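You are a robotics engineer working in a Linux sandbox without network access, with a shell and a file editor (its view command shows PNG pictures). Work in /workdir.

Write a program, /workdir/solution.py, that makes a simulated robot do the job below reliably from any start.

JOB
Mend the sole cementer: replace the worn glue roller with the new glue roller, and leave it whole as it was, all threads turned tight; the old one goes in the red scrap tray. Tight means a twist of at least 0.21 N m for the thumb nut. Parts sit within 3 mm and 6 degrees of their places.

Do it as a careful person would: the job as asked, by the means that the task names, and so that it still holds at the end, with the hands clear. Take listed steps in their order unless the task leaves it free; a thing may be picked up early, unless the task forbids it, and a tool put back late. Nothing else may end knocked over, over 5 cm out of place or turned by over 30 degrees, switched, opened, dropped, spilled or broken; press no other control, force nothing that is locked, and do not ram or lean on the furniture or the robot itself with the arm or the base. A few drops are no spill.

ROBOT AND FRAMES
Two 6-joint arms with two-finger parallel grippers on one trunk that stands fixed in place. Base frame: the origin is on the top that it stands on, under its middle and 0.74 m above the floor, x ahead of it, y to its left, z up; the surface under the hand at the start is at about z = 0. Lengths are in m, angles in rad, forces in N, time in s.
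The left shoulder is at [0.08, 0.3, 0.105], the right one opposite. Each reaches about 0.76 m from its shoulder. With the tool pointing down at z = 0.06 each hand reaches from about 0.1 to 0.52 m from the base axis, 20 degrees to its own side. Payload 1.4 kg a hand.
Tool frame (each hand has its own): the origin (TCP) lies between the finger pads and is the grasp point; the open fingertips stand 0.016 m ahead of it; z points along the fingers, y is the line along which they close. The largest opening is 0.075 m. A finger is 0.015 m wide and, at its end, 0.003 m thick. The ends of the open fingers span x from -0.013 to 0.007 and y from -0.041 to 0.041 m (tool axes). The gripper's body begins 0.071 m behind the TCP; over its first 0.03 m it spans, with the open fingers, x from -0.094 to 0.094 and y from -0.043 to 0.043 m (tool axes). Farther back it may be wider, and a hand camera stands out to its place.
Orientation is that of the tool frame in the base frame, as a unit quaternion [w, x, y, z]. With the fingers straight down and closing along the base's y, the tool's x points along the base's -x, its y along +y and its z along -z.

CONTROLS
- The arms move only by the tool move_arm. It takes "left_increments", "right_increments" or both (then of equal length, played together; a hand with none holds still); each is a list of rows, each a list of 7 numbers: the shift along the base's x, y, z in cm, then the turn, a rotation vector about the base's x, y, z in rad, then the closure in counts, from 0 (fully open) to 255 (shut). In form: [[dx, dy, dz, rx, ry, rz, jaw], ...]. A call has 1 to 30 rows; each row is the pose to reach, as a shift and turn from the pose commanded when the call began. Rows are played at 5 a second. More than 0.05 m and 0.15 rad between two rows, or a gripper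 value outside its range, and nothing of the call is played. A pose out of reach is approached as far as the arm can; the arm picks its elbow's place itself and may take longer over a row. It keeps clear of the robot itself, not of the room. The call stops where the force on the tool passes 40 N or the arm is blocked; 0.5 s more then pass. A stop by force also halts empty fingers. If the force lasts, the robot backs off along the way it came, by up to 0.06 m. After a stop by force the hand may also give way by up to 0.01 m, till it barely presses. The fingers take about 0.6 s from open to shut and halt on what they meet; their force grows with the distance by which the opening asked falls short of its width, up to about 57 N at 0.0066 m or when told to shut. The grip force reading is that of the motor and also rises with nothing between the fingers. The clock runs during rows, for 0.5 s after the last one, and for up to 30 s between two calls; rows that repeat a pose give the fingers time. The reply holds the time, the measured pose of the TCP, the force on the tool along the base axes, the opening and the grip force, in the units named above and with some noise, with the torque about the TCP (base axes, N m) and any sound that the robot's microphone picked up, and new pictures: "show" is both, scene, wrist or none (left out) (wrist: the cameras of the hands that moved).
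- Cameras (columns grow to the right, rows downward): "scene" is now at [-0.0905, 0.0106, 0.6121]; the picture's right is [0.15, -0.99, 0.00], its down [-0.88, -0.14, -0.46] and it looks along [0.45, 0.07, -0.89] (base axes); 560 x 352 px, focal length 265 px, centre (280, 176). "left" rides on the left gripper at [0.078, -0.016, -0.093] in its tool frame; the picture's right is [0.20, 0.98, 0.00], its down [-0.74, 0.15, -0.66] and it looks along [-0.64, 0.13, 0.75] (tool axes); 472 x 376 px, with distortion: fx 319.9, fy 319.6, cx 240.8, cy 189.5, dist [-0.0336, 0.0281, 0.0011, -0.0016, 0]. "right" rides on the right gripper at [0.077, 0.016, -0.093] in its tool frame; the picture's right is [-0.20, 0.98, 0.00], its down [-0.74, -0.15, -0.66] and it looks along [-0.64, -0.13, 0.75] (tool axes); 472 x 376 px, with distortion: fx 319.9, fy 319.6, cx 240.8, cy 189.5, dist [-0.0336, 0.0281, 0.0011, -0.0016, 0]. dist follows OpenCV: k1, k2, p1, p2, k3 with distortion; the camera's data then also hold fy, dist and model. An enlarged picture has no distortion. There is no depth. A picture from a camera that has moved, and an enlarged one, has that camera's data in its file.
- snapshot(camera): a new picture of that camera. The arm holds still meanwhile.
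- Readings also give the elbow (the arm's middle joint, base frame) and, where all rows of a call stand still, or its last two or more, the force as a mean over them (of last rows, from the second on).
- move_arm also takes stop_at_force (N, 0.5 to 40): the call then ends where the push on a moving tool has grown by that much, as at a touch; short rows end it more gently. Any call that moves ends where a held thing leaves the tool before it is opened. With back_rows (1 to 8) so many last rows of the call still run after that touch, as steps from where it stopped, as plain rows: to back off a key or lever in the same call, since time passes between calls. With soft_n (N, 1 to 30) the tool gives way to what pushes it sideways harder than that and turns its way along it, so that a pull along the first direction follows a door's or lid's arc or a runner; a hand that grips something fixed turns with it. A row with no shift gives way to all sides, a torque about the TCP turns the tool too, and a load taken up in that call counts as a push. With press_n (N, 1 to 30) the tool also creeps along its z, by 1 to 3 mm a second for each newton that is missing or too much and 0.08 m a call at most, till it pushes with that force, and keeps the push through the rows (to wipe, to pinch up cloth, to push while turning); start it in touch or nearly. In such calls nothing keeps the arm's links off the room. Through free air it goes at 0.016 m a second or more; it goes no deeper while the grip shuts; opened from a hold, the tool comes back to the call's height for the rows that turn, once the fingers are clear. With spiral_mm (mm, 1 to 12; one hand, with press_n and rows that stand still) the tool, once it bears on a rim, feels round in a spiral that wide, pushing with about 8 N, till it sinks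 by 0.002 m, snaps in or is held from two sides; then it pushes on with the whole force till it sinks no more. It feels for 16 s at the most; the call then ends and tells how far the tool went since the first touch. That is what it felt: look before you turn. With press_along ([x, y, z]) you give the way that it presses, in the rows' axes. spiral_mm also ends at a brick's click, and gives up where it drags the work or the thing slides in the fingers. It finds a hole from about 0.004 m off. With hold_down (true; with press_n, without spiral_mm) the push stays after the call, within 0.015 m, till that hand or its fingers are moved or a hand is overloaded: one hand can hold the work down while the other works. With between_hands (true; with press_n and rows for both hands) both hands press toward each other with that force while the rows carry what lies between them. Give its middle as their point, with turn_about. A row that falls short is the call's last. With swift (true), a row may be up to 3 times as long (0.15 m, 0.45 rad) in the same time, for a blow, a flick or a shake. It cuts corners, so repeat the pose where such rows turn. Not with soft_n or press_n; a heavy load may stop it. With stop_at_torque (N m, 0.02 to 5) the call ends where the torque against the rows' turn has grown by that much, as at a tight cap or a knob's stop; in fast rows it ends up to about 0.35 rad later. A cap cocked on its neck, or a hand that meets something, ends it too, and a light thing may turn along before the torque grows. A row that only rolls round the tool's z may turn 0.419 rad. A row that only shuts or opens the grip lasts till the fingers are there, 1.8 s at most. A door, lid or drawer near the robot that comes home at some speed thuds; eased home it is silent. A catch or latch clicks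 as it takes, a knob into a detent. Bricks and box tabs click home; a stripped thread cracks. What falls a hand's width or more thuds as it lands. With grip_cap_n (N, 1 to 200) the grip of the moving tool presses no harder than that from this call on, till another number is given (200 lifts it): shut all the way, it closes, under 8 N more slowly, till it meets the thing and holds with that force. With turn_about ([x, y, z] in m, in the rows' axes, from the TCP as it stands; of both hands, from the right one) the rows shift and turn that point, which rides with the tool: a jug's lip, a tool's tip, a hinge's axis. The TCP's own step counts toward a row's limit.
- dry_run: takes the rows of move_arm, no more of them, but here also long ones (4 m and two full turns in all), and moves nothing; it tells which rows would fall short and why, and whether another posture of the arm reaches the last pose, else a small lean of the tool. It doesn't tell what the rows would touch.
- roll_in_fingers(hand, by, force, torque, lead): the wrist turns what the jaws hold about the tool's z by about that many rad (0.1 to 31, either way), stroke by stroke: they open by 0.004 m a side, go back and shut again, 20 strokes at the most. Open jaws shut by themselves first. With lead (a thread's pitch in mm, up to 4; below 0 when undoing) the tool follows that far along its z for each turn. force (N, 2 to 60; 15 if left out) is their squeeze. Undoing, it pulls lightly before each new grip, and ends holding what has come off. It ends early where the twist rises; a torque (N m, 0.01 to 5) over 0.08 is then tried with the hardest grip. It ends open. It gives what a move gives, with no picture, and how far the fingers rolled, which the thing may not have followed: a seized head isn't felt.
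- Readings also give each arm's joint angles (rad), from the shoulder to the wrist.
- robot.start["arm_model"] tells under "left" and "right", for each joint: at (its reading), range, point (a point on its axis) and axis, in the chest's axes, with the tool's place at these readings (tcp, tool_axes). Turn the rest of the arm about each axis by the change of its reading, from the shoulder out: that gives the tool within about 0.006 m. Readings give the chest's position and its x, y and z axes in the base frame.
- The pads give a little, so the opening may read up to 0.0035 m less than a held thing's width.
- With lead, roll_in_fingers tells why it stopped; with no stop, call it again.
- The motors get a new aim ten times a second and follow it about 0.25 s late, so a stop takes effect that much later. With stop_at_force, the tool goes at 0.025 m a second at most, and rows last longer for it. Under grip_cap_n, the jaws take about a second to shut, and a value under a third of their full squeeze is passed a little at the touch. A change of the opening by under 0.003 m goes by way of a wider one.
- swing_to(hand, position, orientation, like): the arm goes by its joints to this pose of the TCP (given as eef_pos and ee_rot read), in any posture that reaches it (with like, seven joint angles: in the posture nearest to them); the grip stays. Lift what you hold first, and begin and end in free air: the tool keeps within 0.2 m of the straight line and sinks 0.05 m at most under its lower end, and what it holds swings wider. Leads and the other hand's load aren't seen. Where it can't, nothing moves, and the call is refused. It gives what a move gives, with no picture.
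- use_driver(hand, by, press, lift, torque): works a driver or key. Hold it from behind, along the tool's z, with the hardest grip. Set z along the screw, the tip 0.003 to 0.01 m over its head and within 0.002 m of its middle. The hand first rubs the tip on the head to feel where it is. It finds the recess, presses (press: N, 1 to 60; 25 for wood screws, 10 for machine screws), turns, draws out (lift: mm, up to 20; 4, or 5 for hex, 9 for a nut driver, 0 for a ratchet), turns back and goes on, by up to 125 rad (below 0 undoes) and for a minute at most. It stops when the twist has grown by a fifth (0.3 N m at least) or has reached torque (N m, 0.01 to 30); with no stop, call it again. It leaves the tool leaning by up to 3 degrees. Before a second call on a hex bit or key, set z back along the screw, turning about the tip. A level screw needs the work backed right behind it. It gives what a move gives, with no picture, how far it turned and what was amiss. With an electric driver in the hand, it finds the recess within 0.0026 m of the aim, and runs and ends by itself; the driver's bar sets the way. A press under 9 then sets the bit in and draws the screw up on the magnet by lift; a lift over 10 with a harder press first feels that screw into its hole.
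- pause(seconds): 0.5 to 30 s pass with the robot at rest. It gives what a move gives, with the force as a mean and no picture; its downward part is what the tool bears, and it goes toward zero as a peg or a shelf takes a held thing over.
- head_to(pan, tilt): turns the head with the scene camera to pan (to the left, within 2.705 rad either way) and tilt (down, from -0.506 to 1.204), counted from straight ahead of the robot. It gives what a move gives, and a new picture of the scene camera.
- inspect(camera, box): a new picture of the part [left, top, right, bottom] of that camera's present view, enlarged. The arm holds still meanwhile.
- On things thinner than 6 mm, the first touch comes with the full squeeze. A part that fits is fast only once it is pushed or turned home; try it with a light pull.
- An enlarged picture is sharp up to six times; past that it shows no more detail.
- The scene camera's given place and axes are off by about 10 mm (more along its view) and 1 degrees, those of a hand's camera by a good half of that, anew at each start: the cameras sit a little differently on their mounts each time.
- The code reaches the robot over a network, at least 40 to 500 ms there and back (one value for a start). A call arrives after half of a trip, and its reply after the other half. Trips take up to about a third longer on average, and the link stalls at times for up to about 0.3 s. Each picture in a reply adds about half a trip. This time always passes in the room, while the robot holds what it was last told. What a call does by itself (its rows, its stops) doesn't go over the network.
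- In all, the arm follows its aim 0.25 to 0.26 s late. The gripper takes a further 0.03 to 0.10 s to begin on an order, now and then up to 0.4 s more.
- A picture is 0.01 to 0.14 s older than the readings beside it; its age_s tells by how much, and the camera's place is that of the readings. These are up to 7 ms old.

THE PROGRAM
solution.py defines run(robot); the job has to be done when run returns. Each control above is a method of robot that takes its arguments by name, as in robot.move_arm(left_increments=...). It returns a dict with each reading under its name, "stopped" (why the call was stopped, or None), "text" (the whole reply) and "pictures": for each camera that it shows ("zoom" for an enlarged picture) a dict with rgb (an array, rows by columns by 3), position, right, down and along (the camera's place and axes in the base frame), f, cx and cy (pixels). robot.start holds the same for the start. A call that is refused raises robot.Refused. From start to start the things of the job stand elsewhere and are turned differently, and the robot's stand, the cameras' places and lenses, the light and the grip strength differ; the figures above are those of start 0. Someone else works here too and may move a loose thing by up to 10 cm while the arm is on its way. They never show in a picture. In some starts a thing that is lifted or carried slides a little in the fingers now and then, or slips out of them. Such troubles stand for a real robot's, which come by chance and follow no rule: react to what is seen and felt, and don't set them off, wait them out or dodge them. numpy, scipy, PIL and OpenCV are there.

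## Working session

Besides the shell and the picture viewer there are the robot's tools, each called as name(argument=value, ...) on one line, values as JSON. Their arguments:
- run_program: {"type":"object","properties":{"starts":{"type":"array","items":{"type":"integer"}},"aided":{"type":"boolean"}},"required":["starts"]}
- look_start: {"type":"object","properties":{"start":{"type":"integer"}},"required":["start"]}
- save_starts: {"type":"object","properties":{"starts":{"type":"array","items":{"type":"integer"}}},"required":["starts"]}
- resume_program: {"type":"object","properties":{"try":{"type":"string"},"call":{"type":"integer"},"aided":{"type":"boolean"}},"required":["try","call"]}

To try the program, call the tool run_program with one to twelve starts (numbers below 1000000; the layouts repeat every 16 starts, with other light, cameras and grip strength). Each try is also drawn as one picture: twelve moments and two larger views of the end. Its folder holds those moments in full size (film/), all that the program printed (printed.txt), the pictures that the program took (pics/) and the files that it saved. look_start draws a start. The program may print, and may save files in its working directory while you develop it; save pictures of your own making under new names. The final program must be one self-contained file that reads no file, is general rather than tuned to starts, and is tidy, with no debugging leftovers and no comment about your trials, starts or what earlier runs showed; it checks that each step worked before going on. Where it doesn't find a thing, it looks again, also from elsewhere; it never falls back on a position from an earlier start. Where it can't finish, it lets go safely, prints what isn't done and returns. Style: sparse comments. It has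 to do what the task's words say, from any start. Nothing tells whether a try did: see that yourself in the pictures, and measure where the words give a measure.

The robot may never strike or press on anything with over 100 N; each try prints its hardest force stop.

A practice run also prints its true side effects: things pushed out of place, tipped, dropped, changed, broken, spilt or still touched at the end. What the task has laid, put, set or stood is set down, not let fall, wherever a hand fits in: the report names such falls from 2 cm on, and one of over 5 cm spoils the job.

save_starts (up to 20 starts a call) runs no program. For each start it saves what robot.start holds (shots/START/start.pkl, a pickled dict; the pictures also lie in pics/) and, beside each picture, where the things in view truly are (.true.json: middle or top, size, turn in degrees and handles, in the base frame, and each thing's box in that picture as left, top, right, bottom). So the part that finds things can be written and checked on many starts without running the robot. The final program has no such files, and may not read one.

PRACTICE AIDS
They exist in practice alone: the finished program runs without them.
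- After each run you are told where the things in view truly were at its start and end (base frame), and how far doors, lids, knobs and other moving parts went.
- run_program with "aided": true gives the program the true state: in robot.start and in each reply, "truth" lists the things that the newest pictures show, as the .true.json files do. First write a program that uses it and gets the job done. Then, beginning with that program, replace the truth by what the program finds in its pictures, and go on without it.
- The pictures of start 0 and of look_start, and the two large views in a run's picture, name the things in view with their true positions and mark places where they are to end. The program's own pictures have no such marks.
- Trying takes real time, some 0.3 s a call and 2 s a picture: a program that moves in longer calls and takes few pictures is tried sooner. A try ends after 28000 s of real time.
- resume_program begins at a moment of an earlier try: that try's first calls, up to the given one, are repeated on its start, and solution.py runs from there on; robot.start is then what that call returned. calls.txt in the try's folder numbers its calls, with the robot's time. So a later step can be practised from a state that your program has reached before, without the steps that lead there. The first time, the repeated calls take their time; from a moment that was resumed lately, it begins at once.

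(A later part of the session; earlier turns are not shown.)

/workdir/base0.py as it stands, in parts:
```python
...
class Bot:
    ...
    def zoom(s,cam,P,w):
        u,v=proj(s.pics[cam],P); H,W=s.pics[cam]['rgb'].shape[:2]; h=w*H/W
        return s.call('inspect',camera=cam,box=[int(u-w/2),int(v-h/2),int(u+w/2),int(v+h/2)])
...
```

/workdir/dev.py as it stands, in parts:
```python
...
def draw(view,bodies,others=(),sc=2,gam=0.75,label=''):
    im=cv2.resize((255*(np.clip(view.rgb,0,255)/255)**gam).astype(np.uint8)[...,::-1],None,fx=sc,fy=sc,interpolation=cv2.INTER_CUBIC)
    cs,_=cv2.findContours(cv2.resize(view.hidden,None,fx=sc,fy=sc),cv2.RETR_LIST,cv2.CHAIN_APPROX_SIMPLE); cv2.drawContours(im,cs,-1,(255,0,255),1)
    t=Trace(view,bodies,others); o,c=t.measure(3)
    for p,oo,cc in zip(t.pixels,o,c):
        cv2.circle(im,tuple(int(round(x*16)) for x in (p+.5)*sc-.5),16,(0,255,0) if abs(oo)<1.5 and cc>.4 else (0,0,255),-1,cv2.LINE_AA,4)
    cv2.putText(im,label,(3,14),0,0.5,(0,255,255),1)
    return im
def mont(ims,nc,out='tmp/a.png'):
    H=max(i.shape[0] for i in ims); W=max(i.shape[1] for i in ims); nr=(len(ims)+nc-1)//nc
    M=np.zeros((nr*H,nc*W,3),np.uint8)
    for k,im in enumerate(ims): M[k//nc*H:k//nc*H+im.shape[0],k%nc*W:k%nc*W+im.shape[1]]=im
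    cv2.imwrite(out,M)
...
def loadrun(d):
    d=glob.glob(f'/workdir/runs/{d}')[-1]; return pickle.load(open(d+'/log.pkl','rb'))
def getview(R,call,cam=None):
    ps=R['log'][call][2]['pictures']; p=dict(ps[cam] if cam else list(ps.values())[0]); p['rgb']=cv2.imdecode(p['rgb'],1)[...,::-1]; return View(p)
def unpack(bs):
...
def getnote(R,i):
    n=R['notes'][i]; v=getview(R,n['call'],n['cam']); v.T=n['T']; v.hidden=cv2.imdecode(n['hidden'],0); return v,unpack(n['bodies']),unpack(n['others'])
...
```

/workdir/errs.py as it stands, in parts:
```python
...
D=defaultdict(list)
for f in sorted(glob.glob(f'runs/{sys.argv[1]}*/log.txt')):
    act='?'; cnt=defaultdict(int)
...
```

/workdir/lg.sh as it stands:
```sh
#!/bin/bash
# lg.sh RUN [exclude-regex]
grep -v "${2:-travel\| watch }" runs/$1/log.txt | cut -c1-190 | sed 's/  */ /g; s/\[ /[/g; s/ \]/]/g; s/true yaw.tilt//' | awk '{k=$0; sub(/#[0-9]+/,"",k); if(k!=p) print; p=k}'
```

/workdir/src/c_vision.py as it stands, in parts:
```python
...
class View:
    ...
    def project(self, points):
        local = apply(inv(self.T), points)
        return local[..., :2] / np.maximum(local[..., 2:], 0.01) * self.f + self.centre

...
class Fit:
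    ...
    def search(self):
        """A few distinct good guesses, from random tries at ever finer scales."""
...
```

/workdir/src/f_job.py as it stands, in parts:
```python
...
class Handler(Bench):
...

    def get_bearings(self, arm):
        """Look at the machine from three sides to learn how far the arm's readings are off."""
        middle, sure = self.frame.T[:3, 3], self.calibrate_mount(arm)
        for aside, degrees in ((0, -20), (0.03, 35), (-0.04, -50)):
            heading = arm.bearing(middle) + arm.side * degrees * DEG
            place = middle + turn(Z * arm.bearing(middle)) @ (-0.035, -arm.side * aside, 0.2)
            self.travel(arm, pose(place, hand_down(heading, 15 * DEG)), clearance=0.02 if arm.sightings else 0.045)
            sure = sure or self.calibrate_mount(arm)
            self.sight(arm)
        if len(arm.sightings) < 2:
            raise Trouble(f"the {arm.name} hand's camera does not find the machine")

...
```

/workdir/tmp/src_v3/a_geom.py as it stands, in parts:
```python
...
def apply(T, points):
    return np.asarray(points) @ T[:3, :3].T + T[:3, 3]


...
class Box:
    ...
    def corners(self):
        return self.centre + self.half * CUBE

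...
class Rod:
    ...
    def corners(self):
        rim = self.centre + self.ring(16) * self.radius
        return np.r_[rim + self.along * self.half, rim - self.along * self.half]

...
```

run_program(starts=[200,201,202,203,204,205,206,207,208,209,210,211], aided=true)

```text
start 200: the program ran to its end; ended at 1595 s after 929 calls; force stops 0; side effects: none; picture: runs/018_start200/film.png
truly, at the start (base frame, m): new glue roller middle [0.269, -0.206, 0.03], turned -90.0 degrees; bridge plate middle [0.175, 0.07, 0.132], turned -90.0 degrees; gap block middle [0.175, -0.014, 0.094], turned -90.0 degrees; gap block middle [0.175, 0.154, 0.094], turned 90.0 degrees; thumb nut middle [0.151, 0.004, 0.134], turned -90.0 degrees; thumb nut middle [0.199, 0.136, 0.134], turned -90.0 degrees; worn glue roller middle [0.175, 0.074, 0.052], turned -90.0 degrees; red scrap tray top [0.338, 0.359, 0.004], turned -102.0 degrees; scrap tray middle [0.338, 0.359, 0.018], turned -102.0 degrees; leaflet middle [0.539, 0.144, 0.133], turned -90.0 degrees
truly, at the end (base frame, m): new glue roller middle [0.175, 0.074, 0.052], turned -90.0 degrees; pressure roller middle [0.175, 0.07, 0.098], turned -90.0 degrees; bridge plate middle [0.176, 0.069, 0.132], turned -90.0 degrees; gap block middle [0.175, -0.014, 0.094], turned -90.0 degrees; gap block middle [0.175, 0.155, 0.094], turned 90.0 degrees; thumb nut middle [0.151, 0.004, 0.133], turned -68.0 degrees; thumb nut middle [0.199, 0.136, 0.133], turned -82.0 degrees; worn glue roller middle [0.335, 0.357, 0.026], turned 79.0 degrees; red scrap tray top [0.338, 0.359, 0.004], turned -102.0 degrees; scrap tray middle [0.338, 0.359, 0.018], turned -102.0 degrees; leaflet middle [0.539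, 0.144, 0.133], turned -90.0 degrees; heel block middle [-0.05, 0.29, 0.032], turned 179.0 degrees
The glue roller is replaced, both thumb nuts are tight and the worn roller lies in the scrap tray.

start 201: the program ran to its end; ended at 2448 s after 1375 calls; force stops 0; side effects: none; picture: runs/018_start201/film.png
truly, at the start (base frame, m): new glue roller middle [0.269, -0.206, 0.03], turned -90.0 degrees; bridge plate middle [0.175, 0.07, 0.132], turned -90.0 degrees; gap block middle [0.175, -0.014, 0.094], turned -90.0 degrees; gap block middle [0.175, 0.154, 0.094], turned 90.0 degrees; thumb nut middle [0.151, 0.004, 0.134], turned -90.0 degrees; thumb nut middle [0.199, 0.136, 0.134], turned -90.0 degrees; worn glue roller middle [0.175, 0.074, 0.052], turned -90.0 degrees; red scrap tray top [0.232, 0.4, 0.004], turned -68.0 degrees; scrap tray middle [0.232, 0.4, 0.018], turned -68.0 degrees; leaflet middle [0.495, 0.121, 0.133], turned -83.0 degrees; heel block middle [-0.05, 0.29, 0.032], turned 179.0 degrees
truly, at the end (base frame, m): new glue roller middle [0.175, 0.074, 0.052], turned -90.0 degrees; pressure roller middle [0.175, 0.07, 0.098], turned -90.0 degrees; bridge plate middle [0.175, 0.071, 0.132], turned -90.0 degrees; gap block middle [0.175, -0.014, 0.094], turned -90.0 degrees; gap block middle [0.176, 0.154, 0.094], turned 90.0 degrees; thumb nut middle [0.371, -0.087, 0.008], turned 100.0 degrees; thumb nut middle [0.199, 0.136, 0.134], turned -110.0 degrees; worn glue roller middle [0.238, 0.39, 0.026], turned 113.0 degrees; red scrap tray top [0.232, 0.4, 0.004], turned -68.0 degrees; scrap tray middle [0.232, 0.4, 0.018], turned -68.0 degrees; leaflet middle [0.518, 0.128, 0.133], turned -80.0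 degrees; heel block middle [-0.05, 0.29, 0.032], turned 179.0 degrees
Not finished: the thumb nut does not take the thread. Not in place or not tight: thumb nut, thumb nut

start 202: the program ran to its end; ended at 1956 s after 1017 calls; force stops 0; side effects: none; picture: runs/018_start202/film.png
truly, at the start (base frame, m): new glue roller middle [0.269, -0.206, 0.03], turned -90.0 degrees; bridge plate middle [0.175, 0.07, 0.132], turned -90.0 degrees; gap block middle [0.175, -0.014, 0.094], turned -90.0 degrees; gap block middle [0.175, 0.154, 0.094], turned 90.0 degrees; thumb nut middle [0.151, 0.004, 0.134], turned -90.0 degrees; thumb nut middle [0.199, 0.136, 0.134], turned -90.0 degrees; worn glue roller middle [0.175, 0.074, 0.052], turned -90.0 degrees; red scrap tray top [0.309, 0.386, 0.004], turned -113.0 degrees; scrap tray middle [0.309, 0.386, 0.018], turned -113.0 degrees; leaflet middle [0.531, 0.008, 0.133], turned -90.0 degrees
truly, at the end (base frame, m): new glue roller middle [0.175, 0.073, 0.052], turned -90.0 degrees; pressure roller middle [0.176, 0.07, 0.098], turned -90.0 degrees; bridge plate middle [0.176, 0.07, 0.132], turned -90.0 degrees; gap block middle [0.175, -0.014, 0.094], turned -90.0 degrees; gap block middle [0.176, 0.155, 0.094], turned 90.0 degrees; thumb nut middle [0.151, 0.004, 0.133], turned -79.0 degrees; thumb nut middle [0.199, 0.136, 0.133], turned -68.0 degrees; worn glue roller middle [0.302, 0.382, 0.026], turned 68.0 degrees; scrap tray middle [0.309, 0.386, 0.018], turned -113.0 degrees; heel block middle [-0.05, 0.29, 0.032], turned 179.0 degrees; leaflet middle [0.532, 0.014, 0.133], turned -89.0 degrees
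The glue roller is replaced, both thumb nuts are tight and the worn roller lies in the scrap tray.

start 203: the program ran to its end; ended at 2732 s after 1372 calls; force stops 0; side effects: none; picture: runs/018_start203/film.png
truly, at the start (base frame, m): new glue roller middle [0.269, -0.206, 0.03], turned -90.0 degrees; bridge plate middle [0.175, 0.07, 0.132], turned -90.0 degrees; gap block middle [0.175, -0.014, 0.094], turned -90.0 degrees; gap block middle [0.175, 0.154, 0.094], turned 90.0 degrees; thumb nut middle [0.151, 0.004, 0.134], turned -90.0 degrees; thumb nut middle [0.199, 0.136, 0.134], turned -90.0 degrees; worn glue roller middle [0.175, 0.074, 0.052], turned -90.0 degrees; red scrap tray top [0.248, 0.392, 0.004], turned -81.0 degrees; scrap tray middle [0.248, 0.392, 0.018], turned -81.0 degrees; leaflet middle [0.503, 0.14, 0.133], turned -83.0 degrees; heel block middle [-0.05, 0.29, 0.032], turned 179.0 degrees
truly, at the end (base frame, m): new glue roller middle [0.175, 0.075, 0.052], turned -90.0 degrees; bridge plate middle [0.176, 0.07, 0.132], turned -90.0 degrees; gap block middle [0.175, -0.014, 0.094], turned -90.0 degrees; gap block middle [0.176, 0.155, 0.094], turned 90.0 degrees; thumb nut middle [0.151, 0.003, 0.134], turned -83.0 degrees; thumb nut middle [0.199, 0.136, 0.133], turned -82.0 degrees; worn glue roller middle [0.25, 0.386, 0.026], turned 100.0 degrees; red scrap tray top [0.248, 0.392, 0.004], turned -81.0 degrees; scrap tray middle [0.248, 0.392, 0.018], turned -81.0 degrees; leaflet middle [0.503, 0.14, 0.133], turned -82.0 degrees
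Not finished: the thumb nut does not take the thread. Not in place or not tight: thumb nut

start 204: the program ran to its end; ended at 964 s after 476 calls; force stops 0; side effects: none; picture: runs/018_start204/film.png
truly, at the start (base frame, m): new glue roller middle [0.269, -0.206, 0.03], turned -90.0 degrees; bridge plate middle [0.175, 0.07, 0.132], turned -90.0 degrees; gap block middle [0.175, -0.014, 0.094], turned -90.0 degrees; gap block middle [0.175, 0.154, 0.094], turned 90.0 degrees; thumb nut middle [0.151, 0.004, 0.134], turned -90.0 degrees; thumb nut middle [0.199, 0.136, 0.134], turned -90.0 degrees; worn glue roller middle [0.175, 0.074, 0.052], turned -90.0 degrees; leaflet middle [0.532, 0.141, 0.133], turned -94.0 degrees; scrap tray middle [0.249, 0.405, 0.018], turned -107.0 degrees
truly, at the end (base frame, m): new glue roller middle [0.269, -0.206, 0.03], turned -90.0 degrees; pressure roller middle [0.179, -0.164, 0.017], turned -90.0 degrees; bridge plate middle [0.368, 0.068, 0.014], turned -90.0 degrees; gap block middle [0.348, -0.166, 0.03], turned -90.0 degrees; gap block middle [0.285, 0.058, 0.042], turned 90.0 degrees; thumb nut middle [0.349, -0.078, 0.008], turned -39.0 degrees; thumb nut middle [0.26, 0.083, 0.02], turned 173.0 degrees; worn glue roller middle [0.245, 0.404, 0.026], turned 73.0 degrees; scrap tray middle [0.25, 0.406, 0.018], turned -107.0 degrees; leaflet middle [0.532, 0.141, 0.133], turned -94.0 degrees; heel block middle [-0.05, 0.29, 0.032], turned 179.0 degrees
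Not finished: the thumb nut lies where no hand can take it. Not in place or not tight: new glue roller, gap block, gap block, pressure roller, bridge plate, thumb nut, thumb nut

start 205: the program ran to its end; ended at 1127 s after 418 calls; force stops 0; side effects: none; picture: runs/018_start205/film.png
truly, at the start (base frame, m): new glue roller middle [0.269, -0.206, 0.03], turned -90.0 degrees; bridge plate middle [0.175, 0.07, 0.132], turned -90.0 degrees; gap block middle [0.175, -0.014, 0.094], turned -90.0 degrees; gap block middle [0.175, 0.154, 0.094], turned 90.0 degrees; thumb nut middle [0.151, 0.004, 0.134], turned -90.0 degrees; thumb nut middle [0.199, 0.136, 0.134], turned -90.0 degrees; worn glue roller middle [0.175, 0.074, 0.052], turned -90.0 degrees; scrap tray middle [0.245, 0.425, 0.018], turned -73.0 degrees; leaflet middle [0.533, 0.007, 0.133], turned -86.0 degrees
truly, at the end (base frame, m): new glue roller middle [0.269, -0.206, 0.03], turned -90.0 degrees; pressure roller middle [0.173, -0.165, 0.017], turned -90.0 degrees; bridge plate middle [0.277, 0.067, 0.026], turned -90.0 degrees; gap block middle [0.349, -0.168, 0.03], turned -90.0 degrees; gap block middle [0.115, 0.254, 0.031], turned -75.0 degrees; thumb nut middle [0.346, -0.077, 0.008], turned -44.0 degrees; thumb nut middle [0.353, 0.023, 0.008], turned -92.0 degrees; worn glue roller middle [0.174, 0.073, 0.052], turned -90.0 degrees; red scrap tray top [0.245, 0.425, 0.004], turned -73.0 degrees; scrap tray middle [0.245, 0.425, 0.018], turned -73.0 degrees; heel block middle [-0.05, 0.29, 0.032], turned 179.0 degrees; leaflet middle [0.533, 0.007, 0.133], turned -86.0 degrees
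Not finished: the gap block lies where no hand can take it. Not in place or not tight: worn glue roller, new glue roller, gap block, gap block, pressure roller, bridge plate, thumb nut, thumb nut

start 206: the program ran to its end; ended at 3421 s after 772 calls; force stops 0; side effects: none; picture: runs/018_start206/film.png
truly, at the start (base frame, m): new glue roller middle [0.269, -0.206, 0.03], turned -90.0 degrees; bridge plate middle [0.175, 0.07, 0.132], turned -90.0 degrees; gap block middle [0.175, -0.014, 0.094], turned -90.0 degrees; gap block middle [0.175, 0.154, 0.094], turned 90.0 degrees; thumb nut middle [0.151, 0.004, 0.134], turned -90.0 degrees; thumb nut middle [0.199, 0.136, 0.134], turned -90.0 degrees; worn glue roller middle [0.175, 0.074, 0.052], turned -90.0 degrees; red scrap tray top [0.312, 0.396, 0.004], turned -75.0 degrees; scrap tray middle [0.312, 0.396, 0.018], turned -75.0 degrees; leaflet middle [0.512, 0.038, 0.133], turned -87.0 degrees
truly, at the end (base frame, m): new glue roller middle [0.269, -0.206, 0.03], turned -90.0 degrees; pressure roller middle [0.174, -0.164, 0.017], turned -90.0 degrees; bridge plate middle [0.276, 0.067, 0.026], turned -90.0 degrees; gap block middle [0.337, -0.133, 0.03], turned -90.0 degrees; gap block middle [0.348, 0.11, 0.03], turned 90.0 degrees; thumb nut middle [0.347, -0.075, 0.008], turned -34.0 degrees; thumb nut middle [0.355, 0.022, 0.008], turned -115.0 degrees; worn glue roller middle [0.402, 0.277, 0.022], turned -119.0 degrees; red scrap tray top [0.312, 0.398, 0.004], turned -75.0 degrees; scrap tray middle [0.312, 0.398, 0.018], turned -75.0 degrees; leaflet middle [0.513, 0.038, 0.133], turned -88.0 degrees; heel block middle [-0.05, 0.29, 0.032], turned 179.0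 degrees
Not finished: the worn glue roller is not where it was. Not in place or not tight: worn glue roller, new glue roller, gap block, gap block, pressure roller, bridge plate, thumb nut, thumb nut

start 207: the program ran to its end; ended at 4073 s after 1147 calls; force stops 0; side effects: none; picture: runs/018_start207/film.png
truly, at the start (base frame, m): new glue roller middle [0.269, -0.206, 0.03], turned -90.0 degrees; bridge plate middle [0.175, 0.07, 0.132], turned -90.0 degrees; gap block middle [0.175, -0.014, 0.094], turned -90.0 degrees; gap block middle [0.175, 0.154, 0.094], turned 90.0 degrees; thumb nut middle [0.151, 0.004, 0.134], turned -90.0 degrees; thumb nut middle [0.199, 0.136, 0.134], turned -90.0 degrees; worn glue roller middle [0.175, 0.074, 0.052], turned -90.0 degrees; red scrap tray top [0.354, 0.397, 0.004], turned -70.0 degrees; scrap tray middle [0.354, 0.397, 0.018], turned -70.0 degrees; leaflet middle [0.515, -0.031, 0.133], turned -91.0 degrees
truly, at the end (base frame, m): new glue roller middle [0.176, 0.074, 0.052], turned -90.0 degrees; pressure roller middle [0.176, 0.071, 0.098], turned -90.0 degrees; bridge plate middle [0.335, 0.064, 0.014], turned -138.0 degrees; gap block middle [0.175, -0.014, 0.094], turned -90.0 degrees; gap block middle [0.174, 0.155, 0.094], turned 90.0 degrees; thumb nut middle [0.348, -0.078, 0.008], turned -69.0 degrees; thumb nut middle [0.357, 0.017, 0.008], turned -87.0 degrees; worn glue roller middle [0.361, 0.389, 0.026], turned 110.0 degrees; red scrap tray top [0.354, 0.397, 0.004], turned -70.0 degrees; scrap tray middle [0.354, 0.397, 0.018], turned -70.0 degrees; heel block middle [-0.05, 0.29, 0.032], turned 179.0 degrees; leaflet middle [0.517, -0.032, 0.133],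 turned -92.0 degrees
Not finished: the thumb nut is not where it was. Not in place or not tight: bridge plate, thumb nut, thumb nut

start 208: the program ran to its end; ended at 1680 s after 1010 calls; force stops 0; side effects: none; picture: runs/018_start208/film.png
truly, at the start (base frame, m): new glue roller middle [0.269, -0.206, 0.03], turned -90.0 degrees; bridge plate middle [0.175, 0.07, 0.132], turned -90.0 degrees; gap block middle [0.175, -0.014, 0.094], turned -90.0 degrees; gap block middle [0.175, 0.154, 0.094], turned 90.0 degrees; thumb nut middle [0.151, 0.004, 0.134], turned -90.0 degrees; thumb nut middle [0.199, 0.136, 0.134], turned -90.0 degrees; worn glue roller middle [0.175, 0.074, 0.052], turned -90.0 degrees; red scrap tray top [0.262, 0.386, 0.004], turned -124.0 degrees; scrap tray middle [0.262, 0.386, 0.018], turned -124.0 degrees; leaflet middle [0.538, 0.087, 0.133], turned -90.0 degrees
truly, at the end (base frame, m): new glue roller middle [0.175, 0.075, 0.052], turned -90.0 degrees; pressure roller middle [0.175, 0.07, 0.098], turned -90.0 degrees; bridge plate middle [0.174, 0.071, 0.132], turned -90.0 degrees; gap block middle [0.175, -0.014, 0.094], turned -90.0 degrees; gap block middle [0.175, 0.155, 0.094], turned 90.0 degrees; thumb nut middle [0.151, 0.004, 0.133], turned -63.0 degrees; thumb nut middle [0.199, 0.136, 0.133], turned -72.0 degrees; worn glue roller middle [0.256, 0.384, 0.026], turned 55.0 degrees; scrap tray middle [0.264, 0.387, 0.018], turned -124.0 degrees; leaflet middle [0.538, 0.087, 0.133], turned -90.0 degrees; heel block middle [-0.05, 0.29, 0.032], turned 179.0 degrees
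The glue roller is replaced, both thumb nuts are tight and the worn roller lies in the scrap tray.

start 209: the program ran to its end; ended at 3484 s after 2180 calls; force stops 0; side effects: none; picture: runs/018_start209/film.png
truly, at the start (base frame, m): new glue roller middle [0.269, -0.206, 0.03], turned -90.0 degrees; bridge plate middle [0.175, 0.07, 0.132], turned -90.0 degrees; gap block middle [0.175, -0.014, 0.094], turned -90.0 degrees; gap block middle [0.175, 0.154, 0.094], turned 90.0 degrees; thumb nut middle [0.151, 0.004, 0.134], turned -90.0 degrees; thumb nut middle [0.199, 0.136, 0.134], turned -90.0 degrees; worn glue roller middle [0.175, 0.074, 0.052], turned -90.0 degrees; leaflet middle [0.534, 0.156, 0.133], turned -88.0 degrees; scrap tray middle [0.226, 0.383, 0.018], turned -117.0 degrees
truly, at the end (base frame, m): new glue roller middle [0.108, -0.139, 0.022], turned -60.0 degrees; pressure roller middle [0.192, -0.174, 0.017], turned -90.0 degrees; bridge plate middle [0.429, -0.17, 0.014], turned -90.0 degrees; gap block middle [0.347, -0.177, 0.03], turned -83.0 degrees; gap block middle [0.349, 0.109, 0.03], turned 92.0 degrees; thumb nut middle [0.347, -0.059, 0.008], turned 35.0 degrees; thumb nut middle [0.356, 0.023, 0.008], turned -92.0 degrees; worn glue roller middle [0.233, 0.385, 0.026], turned -117.0 degrees; red scrap tray top [0.227, 0.383, 0.004], turned -117.0 degrees; scrap tray middle [0.227, 0.383, 0.018], turned -117.0 degrees; leaflet middle [0.534, 0.156, 0.133], turned -88.0 degrees; heel block middle [-0.05, 0.29, 0.032], turned 179.0 degrees
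Not finished: too much went wrong. Not in place or not tight: new glue roller, gap block, gap block, pressure roller, bridge plate, thumb nut, thumb nut

start 210: the program ran to its end; ended at 2876 s after 758 calls; force stops 0; side effects: none; picture: runs/018_start210/film.png
truly, at the start (base frame, m): new glue roller middle [0.269, -0.206, 0.03], turned -90.0 degrees; bridge plate middle [0.175, 0.07, 0.132], turned -90.0 degrees; gap block middle [0.175, -0.014, 0.094], turned -90.0 degrees; gap block middle [0.175, 0.154, 0.094], turned 90.0 degrees; thumb nut middle [0.151, 0.004, 0.134], turned -90.0 degrees; thumb nut middle [0.199, 0.136, 0.134], turned -90.0 degrees; worn glue roller middle [0.175, 0.074, 0.052], turned -90.0 degrees; red scrap tray top [0.272, 0.414, 0.004], turned -79.0 degrees; leaflet middle [0.521, 0.185, 0.133], turned -95.0 degrees; scrap tray middle [0.272, 0.414, 0.018], turned -79.0 degrees
truly, at the end (base frame, m): new glue roller middle [0.269, -0.206, 0.03], turned -90.0 degrees; pressure roller middle [0.175, -0.166, 0.017], turned -90.0 degrees; bridge plate middle [0.275, 0.068, 0.034], turned -91.0 degrees; gap block middle [0.348, -0.168, 0.03], turned -90.0 degrees; gap block middle [0.347, 0.109, 0.03], turned 90.0 degrees; thumb nut middle [0.251, -0.011, 0.02], turned 6.0 degrees; thumb nut middle [0.355, 0.021, 0.008], turned -114.0 degrees; worn glue roller middle [0.175, 0.074, 0.052], turned -90.0 degrees; red scrap tray top [0.272, 0.414, 0.004], turned -79.0 degrees; scrap tray middle [0.272, 0.414, 0.018], turned -79.0 degrees; leaflet middle [0.521, 0.185, 0.133], turned -95.0 degrees; heel block middle [-0.05, 0.29, 0.032], turned 179.0 degrees
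Not finished: the thumb nut is not where it was. Not in place or not tight: worn glue roller, new glue roller, gap block, gap block, pressure roller, bridge plate, thumb nut, thumb nut

start 211: the program ran to its end; ended at 1912 s after 1059 calls; force stops 0; side effects: none; picture: runs/018_start211/film.png
truly, at the start (base frame, m): new glue roller middle [0.269, -0.206, 0.03], turned -90.0 degrees; bridge plate middle [0.175, 0.07, 0.132], turned -90.0 degrees; gap block middle [0.175, -0.014, 0.094], turned -90.0 degrees; gap block middle [0.175, 0.154, 0.094], turned 90.0 degrees; thumb nut middle [0.151, 0.004, 0.134], turned -90.0 degrees; thumb nut middle [0.199, 0.136, 0.134], turned -90.0 degrees; worn glue roller middle [0.175, 0.074, 0.052], turned -90.0 degrees; red scrap tray top [0.286, 0.376, 0.004], turned -89.0 degrees; scrap tray middle [0.286, 0.376, 0.018], turned -89.0 degrees; leaflet middle [0.52, 0.029, 0.133], turned -97.0 degrees
truly, at the end (base frame, m): new glue roller middle [0.175, 0.074, 0.052], turned -90.0 degrees; pressure roller middle [0.176, 0.071, 0.098], turned -90.0 degrees; bridge plate middle [0.175, 0.071, 0.132], turned -90.0 degrees; gap block middle [0.176, -0.014, 0.094], turned -90.0 degrees; gap block middle [0.175, 0.155, 0.094], turned 90.0 degrees; thumb nut middle [0.151, 0.004, 0.133], turned -86.0 degrees; thumb nut middle [0.199, 0.136, 0.133], turned -83.0 degrees; worn glue roller middle [0.284, 0.371, 0.026], turned 92.0 degrees; red scrap tray top [0.286, 0.375, 0.004], turned -89.0 degrees; scrap tray middle [0.286, 0.375, 0.018], turned -89.0 degrees; heel block middle [-0.05, 0.29, 0.032], turned 179.0 degrees; leaflet middle [0.52, 0.029, 0.133], turned -97.0 degrees
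The glue roller is replaced, both thumb nuts are tight and the worn roller lies in the scrap tray.
```

```bash
cd /workdir && cat > story.py <<'EOF'
# story.py RUN... : short account of a run
import sys,glob,re
for g in sys.argv[1:]:
  for d in sorted(glob.glob('runs/'+g+'*')):
    out=[]
    short=lambda s:s.replace('the ','').replace('thumb ','').replace(' glue roller','').replace('gap ','').replace('bridge ','').replace(' roller','').replace(' is not where it was',' gone').replace(' out of fingers','').strip()
    for l in open(d+'/log.txt'):
        m=re.search(r'===== round (\d+)',l)
        if m: r=m[1]
        if '-----' in l and 'bearings' not in l: out.append(r+':'+short(l.split('-----')[1]))
        if 'TROUBLE' in l and 'slipped' not in l or 'TROUBLE' in l and 'DROP' not in out[-1]: out.append('!'+short(l.split('TROUBLE')[1])[:60])
        if ' DROP ' in l: out.append('DROP@'+str([round(float(x)) for x in l.split('[')[2].split(']')[0].split()]).replace(' ',''))
        if 'Traceback' in l: out.append('CRASH')
        if ' real ' in l: out.append(l.split(']')[1].strip())
    s=' '.join(out); print(d[5:],s[:1000],'...'+s[-30:] if len(s)>1000 else '')
EOF
python3 story.py 018
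```

```text
018_start200 2:park nut 3:park nut 4:park plate 5:park pressure 6:park block DROP@[235,126,176] 7:park block 8:park block 9:scrap worn 10:fit new DROP@[256,-57,110] 11:fit new 12:fit block 13:fit block 14:fit pressure 15:fit plate DROP@[270,76,107] 16:fit plate 17:fit nut 18:fit nut real 2551 cpu 233 
018_start201 2:park nut 3:park nut DROP@[343,30,30] 4:park plate 5:park pressure 6:park block 7:park block DROP@[254,-47,158] 8:scrap worn DROP@[185,78,170] 9:scrap worn 10:park nut 11:park nut 12:park nut 13:park block 14:fit new 15:fit block 16:fit block 17:fit pressure 18:fit plate 19:fit nut !nut does not take thread 20:fit nut !nut does not take thread 21:fit nut !nut does not take thread 22:fit nut !nut does not take thread 23:fit nut !nut does not take thread real 5017 cpu 913 
018_start202 2:park nut 3:park nut 4:park plate 5:park pressure 6:park block 7:park block 8:scrap worn 9:fit new 10:fit block 11:fit block !block gone 12:fit block DROP@[175,154,148] 13:park block 14:park block !block slipped 15:park block !block slipped 16:park block 17:fit block 18:fit pressure DROP@[198,-97,152] 19:park pressure 20:fit pressure 21:fit plate 22:fit nut 23:fit nut real 3840 cpu 533 
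018_start203 2:park nut 3:park nut 4:park plate 5:park pressure 6:park block 7:park block DROP@[176,-13,126] 8:park block 9:scrap worn 10:fit new 11:fit block 12:fit block DROP@[338,110,80] 13:fit block 14:fit pressure 15:fit plate 16:fit nut 17:fit nut DROP@[217,-6,144] 18:park nut 19:park nut 20:park nut 21:fit nut !nut does not take thread 22:fit nut !nut does not take thread 23:fit nut !nut does not take thread 24:fit nut !nut gone 25:fit nut !nut does not take thread 26:fit nut !nut does not take thread real 4106 cpu 330 
018_start204 2:park nut 3:park nut DROP@[292,63,63] 4:park plate 5:park pressure 6:park block 7:park block 8:scrap worn 9:park nut !nut lies where no hand can take it 10:park nut !nut lies where no hand can take it 11:park nut !nut lies where no hand can take it 12:park nut !nut lies where no hand can take it 13:park nut !nut lies where no hand can take it real 1790 cpu 241 
018_start205 2:park nut 3:park nut 4:park plate 5:park pressure 6:park block DROP@[189,144,178] 7:park block 8:park block !block lies where no hand can take it 9:park block !block lies where no hand can take it 10:park block !block lies where no hand can take it 11:park block !block lies where no hand can take it 12:park block !block lies where no hand can take it real 3247 cpu 747 
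018_start206 2:park nut 3:park nut 4:park plate 5:park pressure 6:park block 7:park block DROP@[336,-135,62] 8:scrap worn DROP@[322,272,100] 9:park worn !worn gone 10:park worn !worn gone 11:park worn !worn gone 12:park worn !worn gone 13:park worn !worn gone real 6336 cpu 2341 
018_start207 2:park nut 3:park nut 4:park plate 5:park pressure DROP@[202,-68,151] 6:park block 7:park block 8:scrap worn 9:fit new 10:fit block 11:park pressure 12:fit block 13:fit pressure 14:fit plate DROP@[208,54,161] 15:park nut !nut gone 16:park nut !nut gone 17:park nut !nut gone 18:park nut !nut gone 19:park nut !nut gone real 6451 cpu 1999 
018_start208 2:park nut 3:park nut 4:park plate DROP@[272,70,70] 5:park pressure 6:park block 7:park block 8:scrap worn 9:fit new 10:fit block 11:fit block 12:fit pressure !move_arm was refused: row 1 steps farther than a row can; no !pressure slipped 14:fit pressure 15:fit plate 16:fit nut 17:fit nut real 2515 cpu 186 
018_start209 2:park nut 3:park nut 4:park plate DROP@[255,58,161] 5:park pressure 6:park block 7:park block 8:scrap worn DROP@[229,120,172] 9:park worn 10:scrap worn 11:park plate 12:fit new DROP@[263,-54,99] 13:park plate 14:park new 15:park plate 16:park pressure 17:park pressure 18:park plate 19:park plate 20:park plate 21:park plate 22:park plate 23:park plate 24:park plate 25:park plate 26:park plate 27:park plate 28:park plate 29:park plate 30:park plate 31:park plate 32:park plate 33:park plate 34:park plate 35:park plate 36:park plate 37:park plate 38:park plate 39:park plate 40:park plate 41:park plate 42:park plate 43:park plate 44:park plate 45:park plate 46:park plate 47:park plate 48:park plate 49:park plate 50:park plate 51:park plate 52:park plate 53:park plate 54:park plate 55:park plate 56:park plate 57:park plate 58:park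 plate 59:park plate real 5049 cpu 486 
018_start210 2:park nut DROP@[250,-11,144] 3:park nut 4:park plate 5:park pressure 6:park block 7:park block 8:park nut !nut gone 9:park nut !nut gone 10:park nut !nut gone 11:park nut !nut gone 12:park nut !a place is out of left arm's reach 13:park nut !nut gone real 4876 cpu 1261 
018_start211 2:park nut 3:park nut 4:park plate 5:park pressure DROP@[176,70,126] 6:park pressure 7:park block 8:park block 9:scrap worn 10:scrap worn 11:fit new DROP@[210,33,163] 12:park new 13:fit new 14:fit block DROP@[174,-15,163] 15:park block 16:park block 17:fit block 18:fit block 19:fit pressure 20:fit plate 21:fit nut 22:fit nut real 3575 cpu 404 
```

```bash
cd /workdir && ./lg.sh 018_start208 | grep -B6 -A6 "refused" | cut -c1-170; ./lg.sh 018_start201 | grep -A14 "DROP 1 \|round 1[0-2] " | grep -v "sight\|measure\|check [^t]" | cut -c1-150 | head -40
```

```text
[586] seized pressure roller 0.0335 57.0
[587] lift [-1.7 -1.6 -1.1 -0.2 0.2 0.] [0.3 -0.5 -5.8] 0.0335
[588] #210 sight right n=35 w=3 sd=3.5 0.64 [0.7 -1.2 0.1 -0.1 -0.1 -0.5]
[588] #211 measure pressure roller n=120 0.72 [-0.7 0.8 0.1 -0.1 0. 0.3]
[588] check pressure roller at [167.3 -165.3 27.1] rot [-0.4 0.4 0.8] err [-1.7 2.7 0.1]  -90.0 10
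[589] >> move_arm stopped in row 9 (right hand): the held thing left the tool; the commanded pose is now the measured one ['stopped in row 9 (right hand): the held thing 
[590] TROUBLE move_arm was refused: row 1 steps farther than a row can; nothing moved
[590] ===== round 13 t=970.0
[591] TROUBLE the pressure roller slipped out of the fingers
[591] ===== round 14 t=973.0
[592] >> move_arm None ['right hand out of reach, approached as far as the arm can: row 3 (row 3: joint 4 at its end (1 is at the shoulder); short by 0.035 m and 0.0 rad)
[595] #212 measure scrap tray n=41 0.69 [-0.4 -0. -0. -0. -0. -0.1]
[595] check scrap tray at [263. 388.2 17.5] rot [-0. -0. -35.7] err [-1. 1.2 -0.5]  -124.0 0
[206] DROP 1 thumb nut from [343.3 29.8 29.9] width 0.0
[206] TROUBLE the thumb nut slipped out of the fingers
[206] ===== round 4 t=430.4
[212] check thumb nut at [347.2 -77.6 7.5] rot [-0. 0. -0.] err [0.2 -0.6 -0.5]  -55.0 0
[215] #42 find thumb nut odd=0.6 0.59 [361.3 34.7 8.9 -179.5 -0. -0.6]
[217] #43 find thumb nut odd=2.1 0.37 [91.8 266.8 170.2 -17. -37.7 127.5]
[218] #44 find thumb nut odd=2.7 0.51 [200.7 188.6 72.8 -88.7 -17.1 17.1]
[219] #45 find thumb nut odd=2.7 0.55 [93.5 227.1 27.2 57.2 53.9 78.4]
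[222] #46 find thumb nut odd=0.3 0.63 [360.6 34.8 9.4 180. 0. 0.8]
[224] find thumb nut odd=1.8 0.00 
--
[498] ===== round 10 t=1357.8
--
[535] ===== round 11 t=1413.7
--
[573] ===== round 12 t=1463.8
```

```bash
cd /workdir && cat > zoom.py <<'EOF'
# zoom.py ncols size RUN notes... (o suffix = overlay) : crops round the noted body
from dev import *
nc=int(sys.argv[1]); S=int(sys.argv[2]); ims=[]; K=1.7
for a in sys.argv[3:]:
    if '_' in a: R=loadrun(a); tag=a[-3:]; continue
    if a[0]=='k': K=float(a[1:]); continue
    i=int(a.rstrip('o')); v,B,O=getnote(R,i); n=R['notes'][i]
    p=v.project(np.vstack([apply(B[0][1],s.corners()) for s in B[0][0]])); c=(p.min(0)+p.max(0))/2; w=min(np.ptp(p,axis=0).max()*K,500); sc=S/w
    if a[-1]=='o': im=draw(v,B,O,sc=min(sc,5),gam=.55); k=min(sc,5)
    else: im=(255*(cv2.imdecode(R['log'][n['call']][2]['pictures'][n['cam']]['rgb'],1)/255)**.55).astype(np.uint8); k=1
    im=cv2.warpAffine(im,np.array([[sc/k,0,S/2-c[0]*sc],[0,sc/k,S/2-c[1]*sc]]),(S,S),flags=cv2.INTER_CUBIC)
    cv2.putText(im,f"{tag} {a} {n['cam']} {n['match']:.2f}",(3,14),0,.45,(0,255,255),1); ims.append(im)
mont(ims,nc)
EOF
for r in 201 203; do grep -h "#.*thumb nut\|-----.*nut\|plan \|seized thumb\|DROP" runs/018_start$r/log.txt | awk '/round|-----/{n++} {print}' | cut -c1-110 | sed 's/  */ /g' | awk '/seized/{if(s++>0)next} !/seized/{s=0} {print}' | grep -A400 "DROP.*nut" | grep -v "odd=[12]" | cut -d'[' -f2 | cut -d']' -f2 | sed 's/thumb nut//; s/measure/m/' | head -62 | tr '\n' ';'; echo; done
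```

```text
 DROP 1  from ; #41 m  n=33 0.70 ; #42 find  odd=0.6 0.59 ; #46 find  odd=0.3 0.63 ; #49 find  odd=0.2 0.63 ; #53 find  odd=0.5 0.64 ; #55 find  odd=0.5 0.64 ; #57 find  odd=0.5 0.64 ; #59 find  odd=0.5 0.62 ; #61 find  odd=0.9 0.56 ; #63 find  odd=3.0 0.23 ; #64 find  odd=3.3 0.30 ; #68 find  odd=3.1 0.33 ; #70 find  odd=0.7 0.38 ; #71 find  odd=3.5 0.23 ; #73 find  odd=0.9 0.49 ; #75 find  odd=4.9 0.21 ; #90 m  n=36 0.74 ; #91 m  n=33 0.68 ; #105 m  n=34 0.71 ; #106 m  n=36 0.75 ; #121 m  n=37 0.75 ; #122 m  n=34 0.71 ; DROP 5 gap block from ; #133 m  n=35 0.73 ; #134 m  n=35 0.74 ; DROP 6 worn glue roller from ; #161 m  n=37 0.75 ; #162 m  n=33 0.71 ; #208 m  n=37 0.75 ; #209 m  n=35 0.75 ; ----- park ; plan right cost 4.24 1016 29.5 47.5 ; #211 m  n=30 0.63 ; #213 m  n=36 0.70 ; #215 m  n=40 0.74 ; seized  0.0282 52.0; #217 m  n=21 0.66 ; #219 m  n=22 0.74 ; #221 m  n=21 0.61 ; #229 m  n=18 0.55 ; #230 m  n=26 0.64 ; ----- park ; plan left cost -0.54 2366 29.5 47.5 ; #232 m  n=35 0.86 ; #234 m  n=40 0.82 ; #236 m  n=42 0.84 ; seized  0.0269 51.9; #238 m  n=28 0.86 ; #240 m  n=24 0.73 ; #242 m  n=34 0.78 ; #250 m  n=40 0.79 ; #251 m  n=34 0.73 ; ----- park ; #253 m  n=35 0.73 ; #255 m  n=39 0.76 ; #257 m  n=46 0.80 ; seized  0.0269 52.2; #259 m  n=18 0.65 ; #261 m  n=22 0.76 ; #263 m  n=43 0.83 ; #271 m  n=41 0.83 ;
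 DROP 13  from ; #304 recall  0.04 ; #305 find  odd=0.8 0.69 ; ----- park ; plan right cost 3.29 972 29.5 47.5 ; #307 m  n=0 0.00 ; #309 m  n=0 0.00 ; #311 m  n=33 0.70 ; seized  0.0276 54.9; #313 m  n=19 0.66 ; #315 m  n=23 0.77 ; #317 m  n=26 0.67 ; #320 m  n=23 0.63 ; ----- park ; plan left cost 0.36 1202 29.5 47.5 ; #322 m  n=37 0.81 ; #324 m  n=41 0.77 ; #326 m  n=48 0.84 ; seized  0.027 55.1; #328 m  n=28 0.85 ; #330 m  n=28 0.84 ; #332 m  n=30 0.64 ; #335 m  n=25 0.65 ; ----- park ; plan right cost -0.97 1446 29.5 47.5 ; #337 m  n=28 0.62 ; #339 m  n=26 0.56 ; #341 m  n=28 0.51 ; seized  0.0285 54.9; #343 m  n=13 0.43 ; #345 m  n=20 0.68 ; #347 m  n=38 0.80 ; #350 m  n=35 0.84 ; ----- fit ; #352 m  n=30 0.68 ; #354 m  n=37 0.78 ; #356 m  n=42 0.75 ; seized  0.0279 54.8; #358 m  n=22 0.66 ; #360 m  n=37 0.83 ; #361 m  n=37 0.83 ; #363 m  n=35 0.81 ; #364 m  n=35 0.81 ; #366 m  n=35 0.81 ; #367 m  n=35 0.81 ; #369 m  n=37 0.83 ; #370 m  n=37 0.83 ; #372 m  n=37 0.81 ; #373 m  n=37 0.81 ; #375 m  n=37 0.80 ; #376 m  n=37 0.80 ; #378 m  n=36 0.82 ; #379 m  n=36 0.82 ; #381 m  n=37 0.82 ; #382 m  n=37 0.82 ; #384 m  n=37 0.83 ; #385 m  n=37 0.83 ; #387 m  n=37 0.82 ; #388 m  n=37 0.82 ; #390 m  n=35 0.82 ; #391 m  n=35 0.82 ; #393 m  n=36 0.82 ;
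```

```bash
cd /workdir && python3 zoom.py 8 230 018_start201 41 42 46 55 57 211 215 229 236 250 251 257 018_start203 305 311 320 322 326 335 337 341 350 352 356 361
```

```text
(no output)
```

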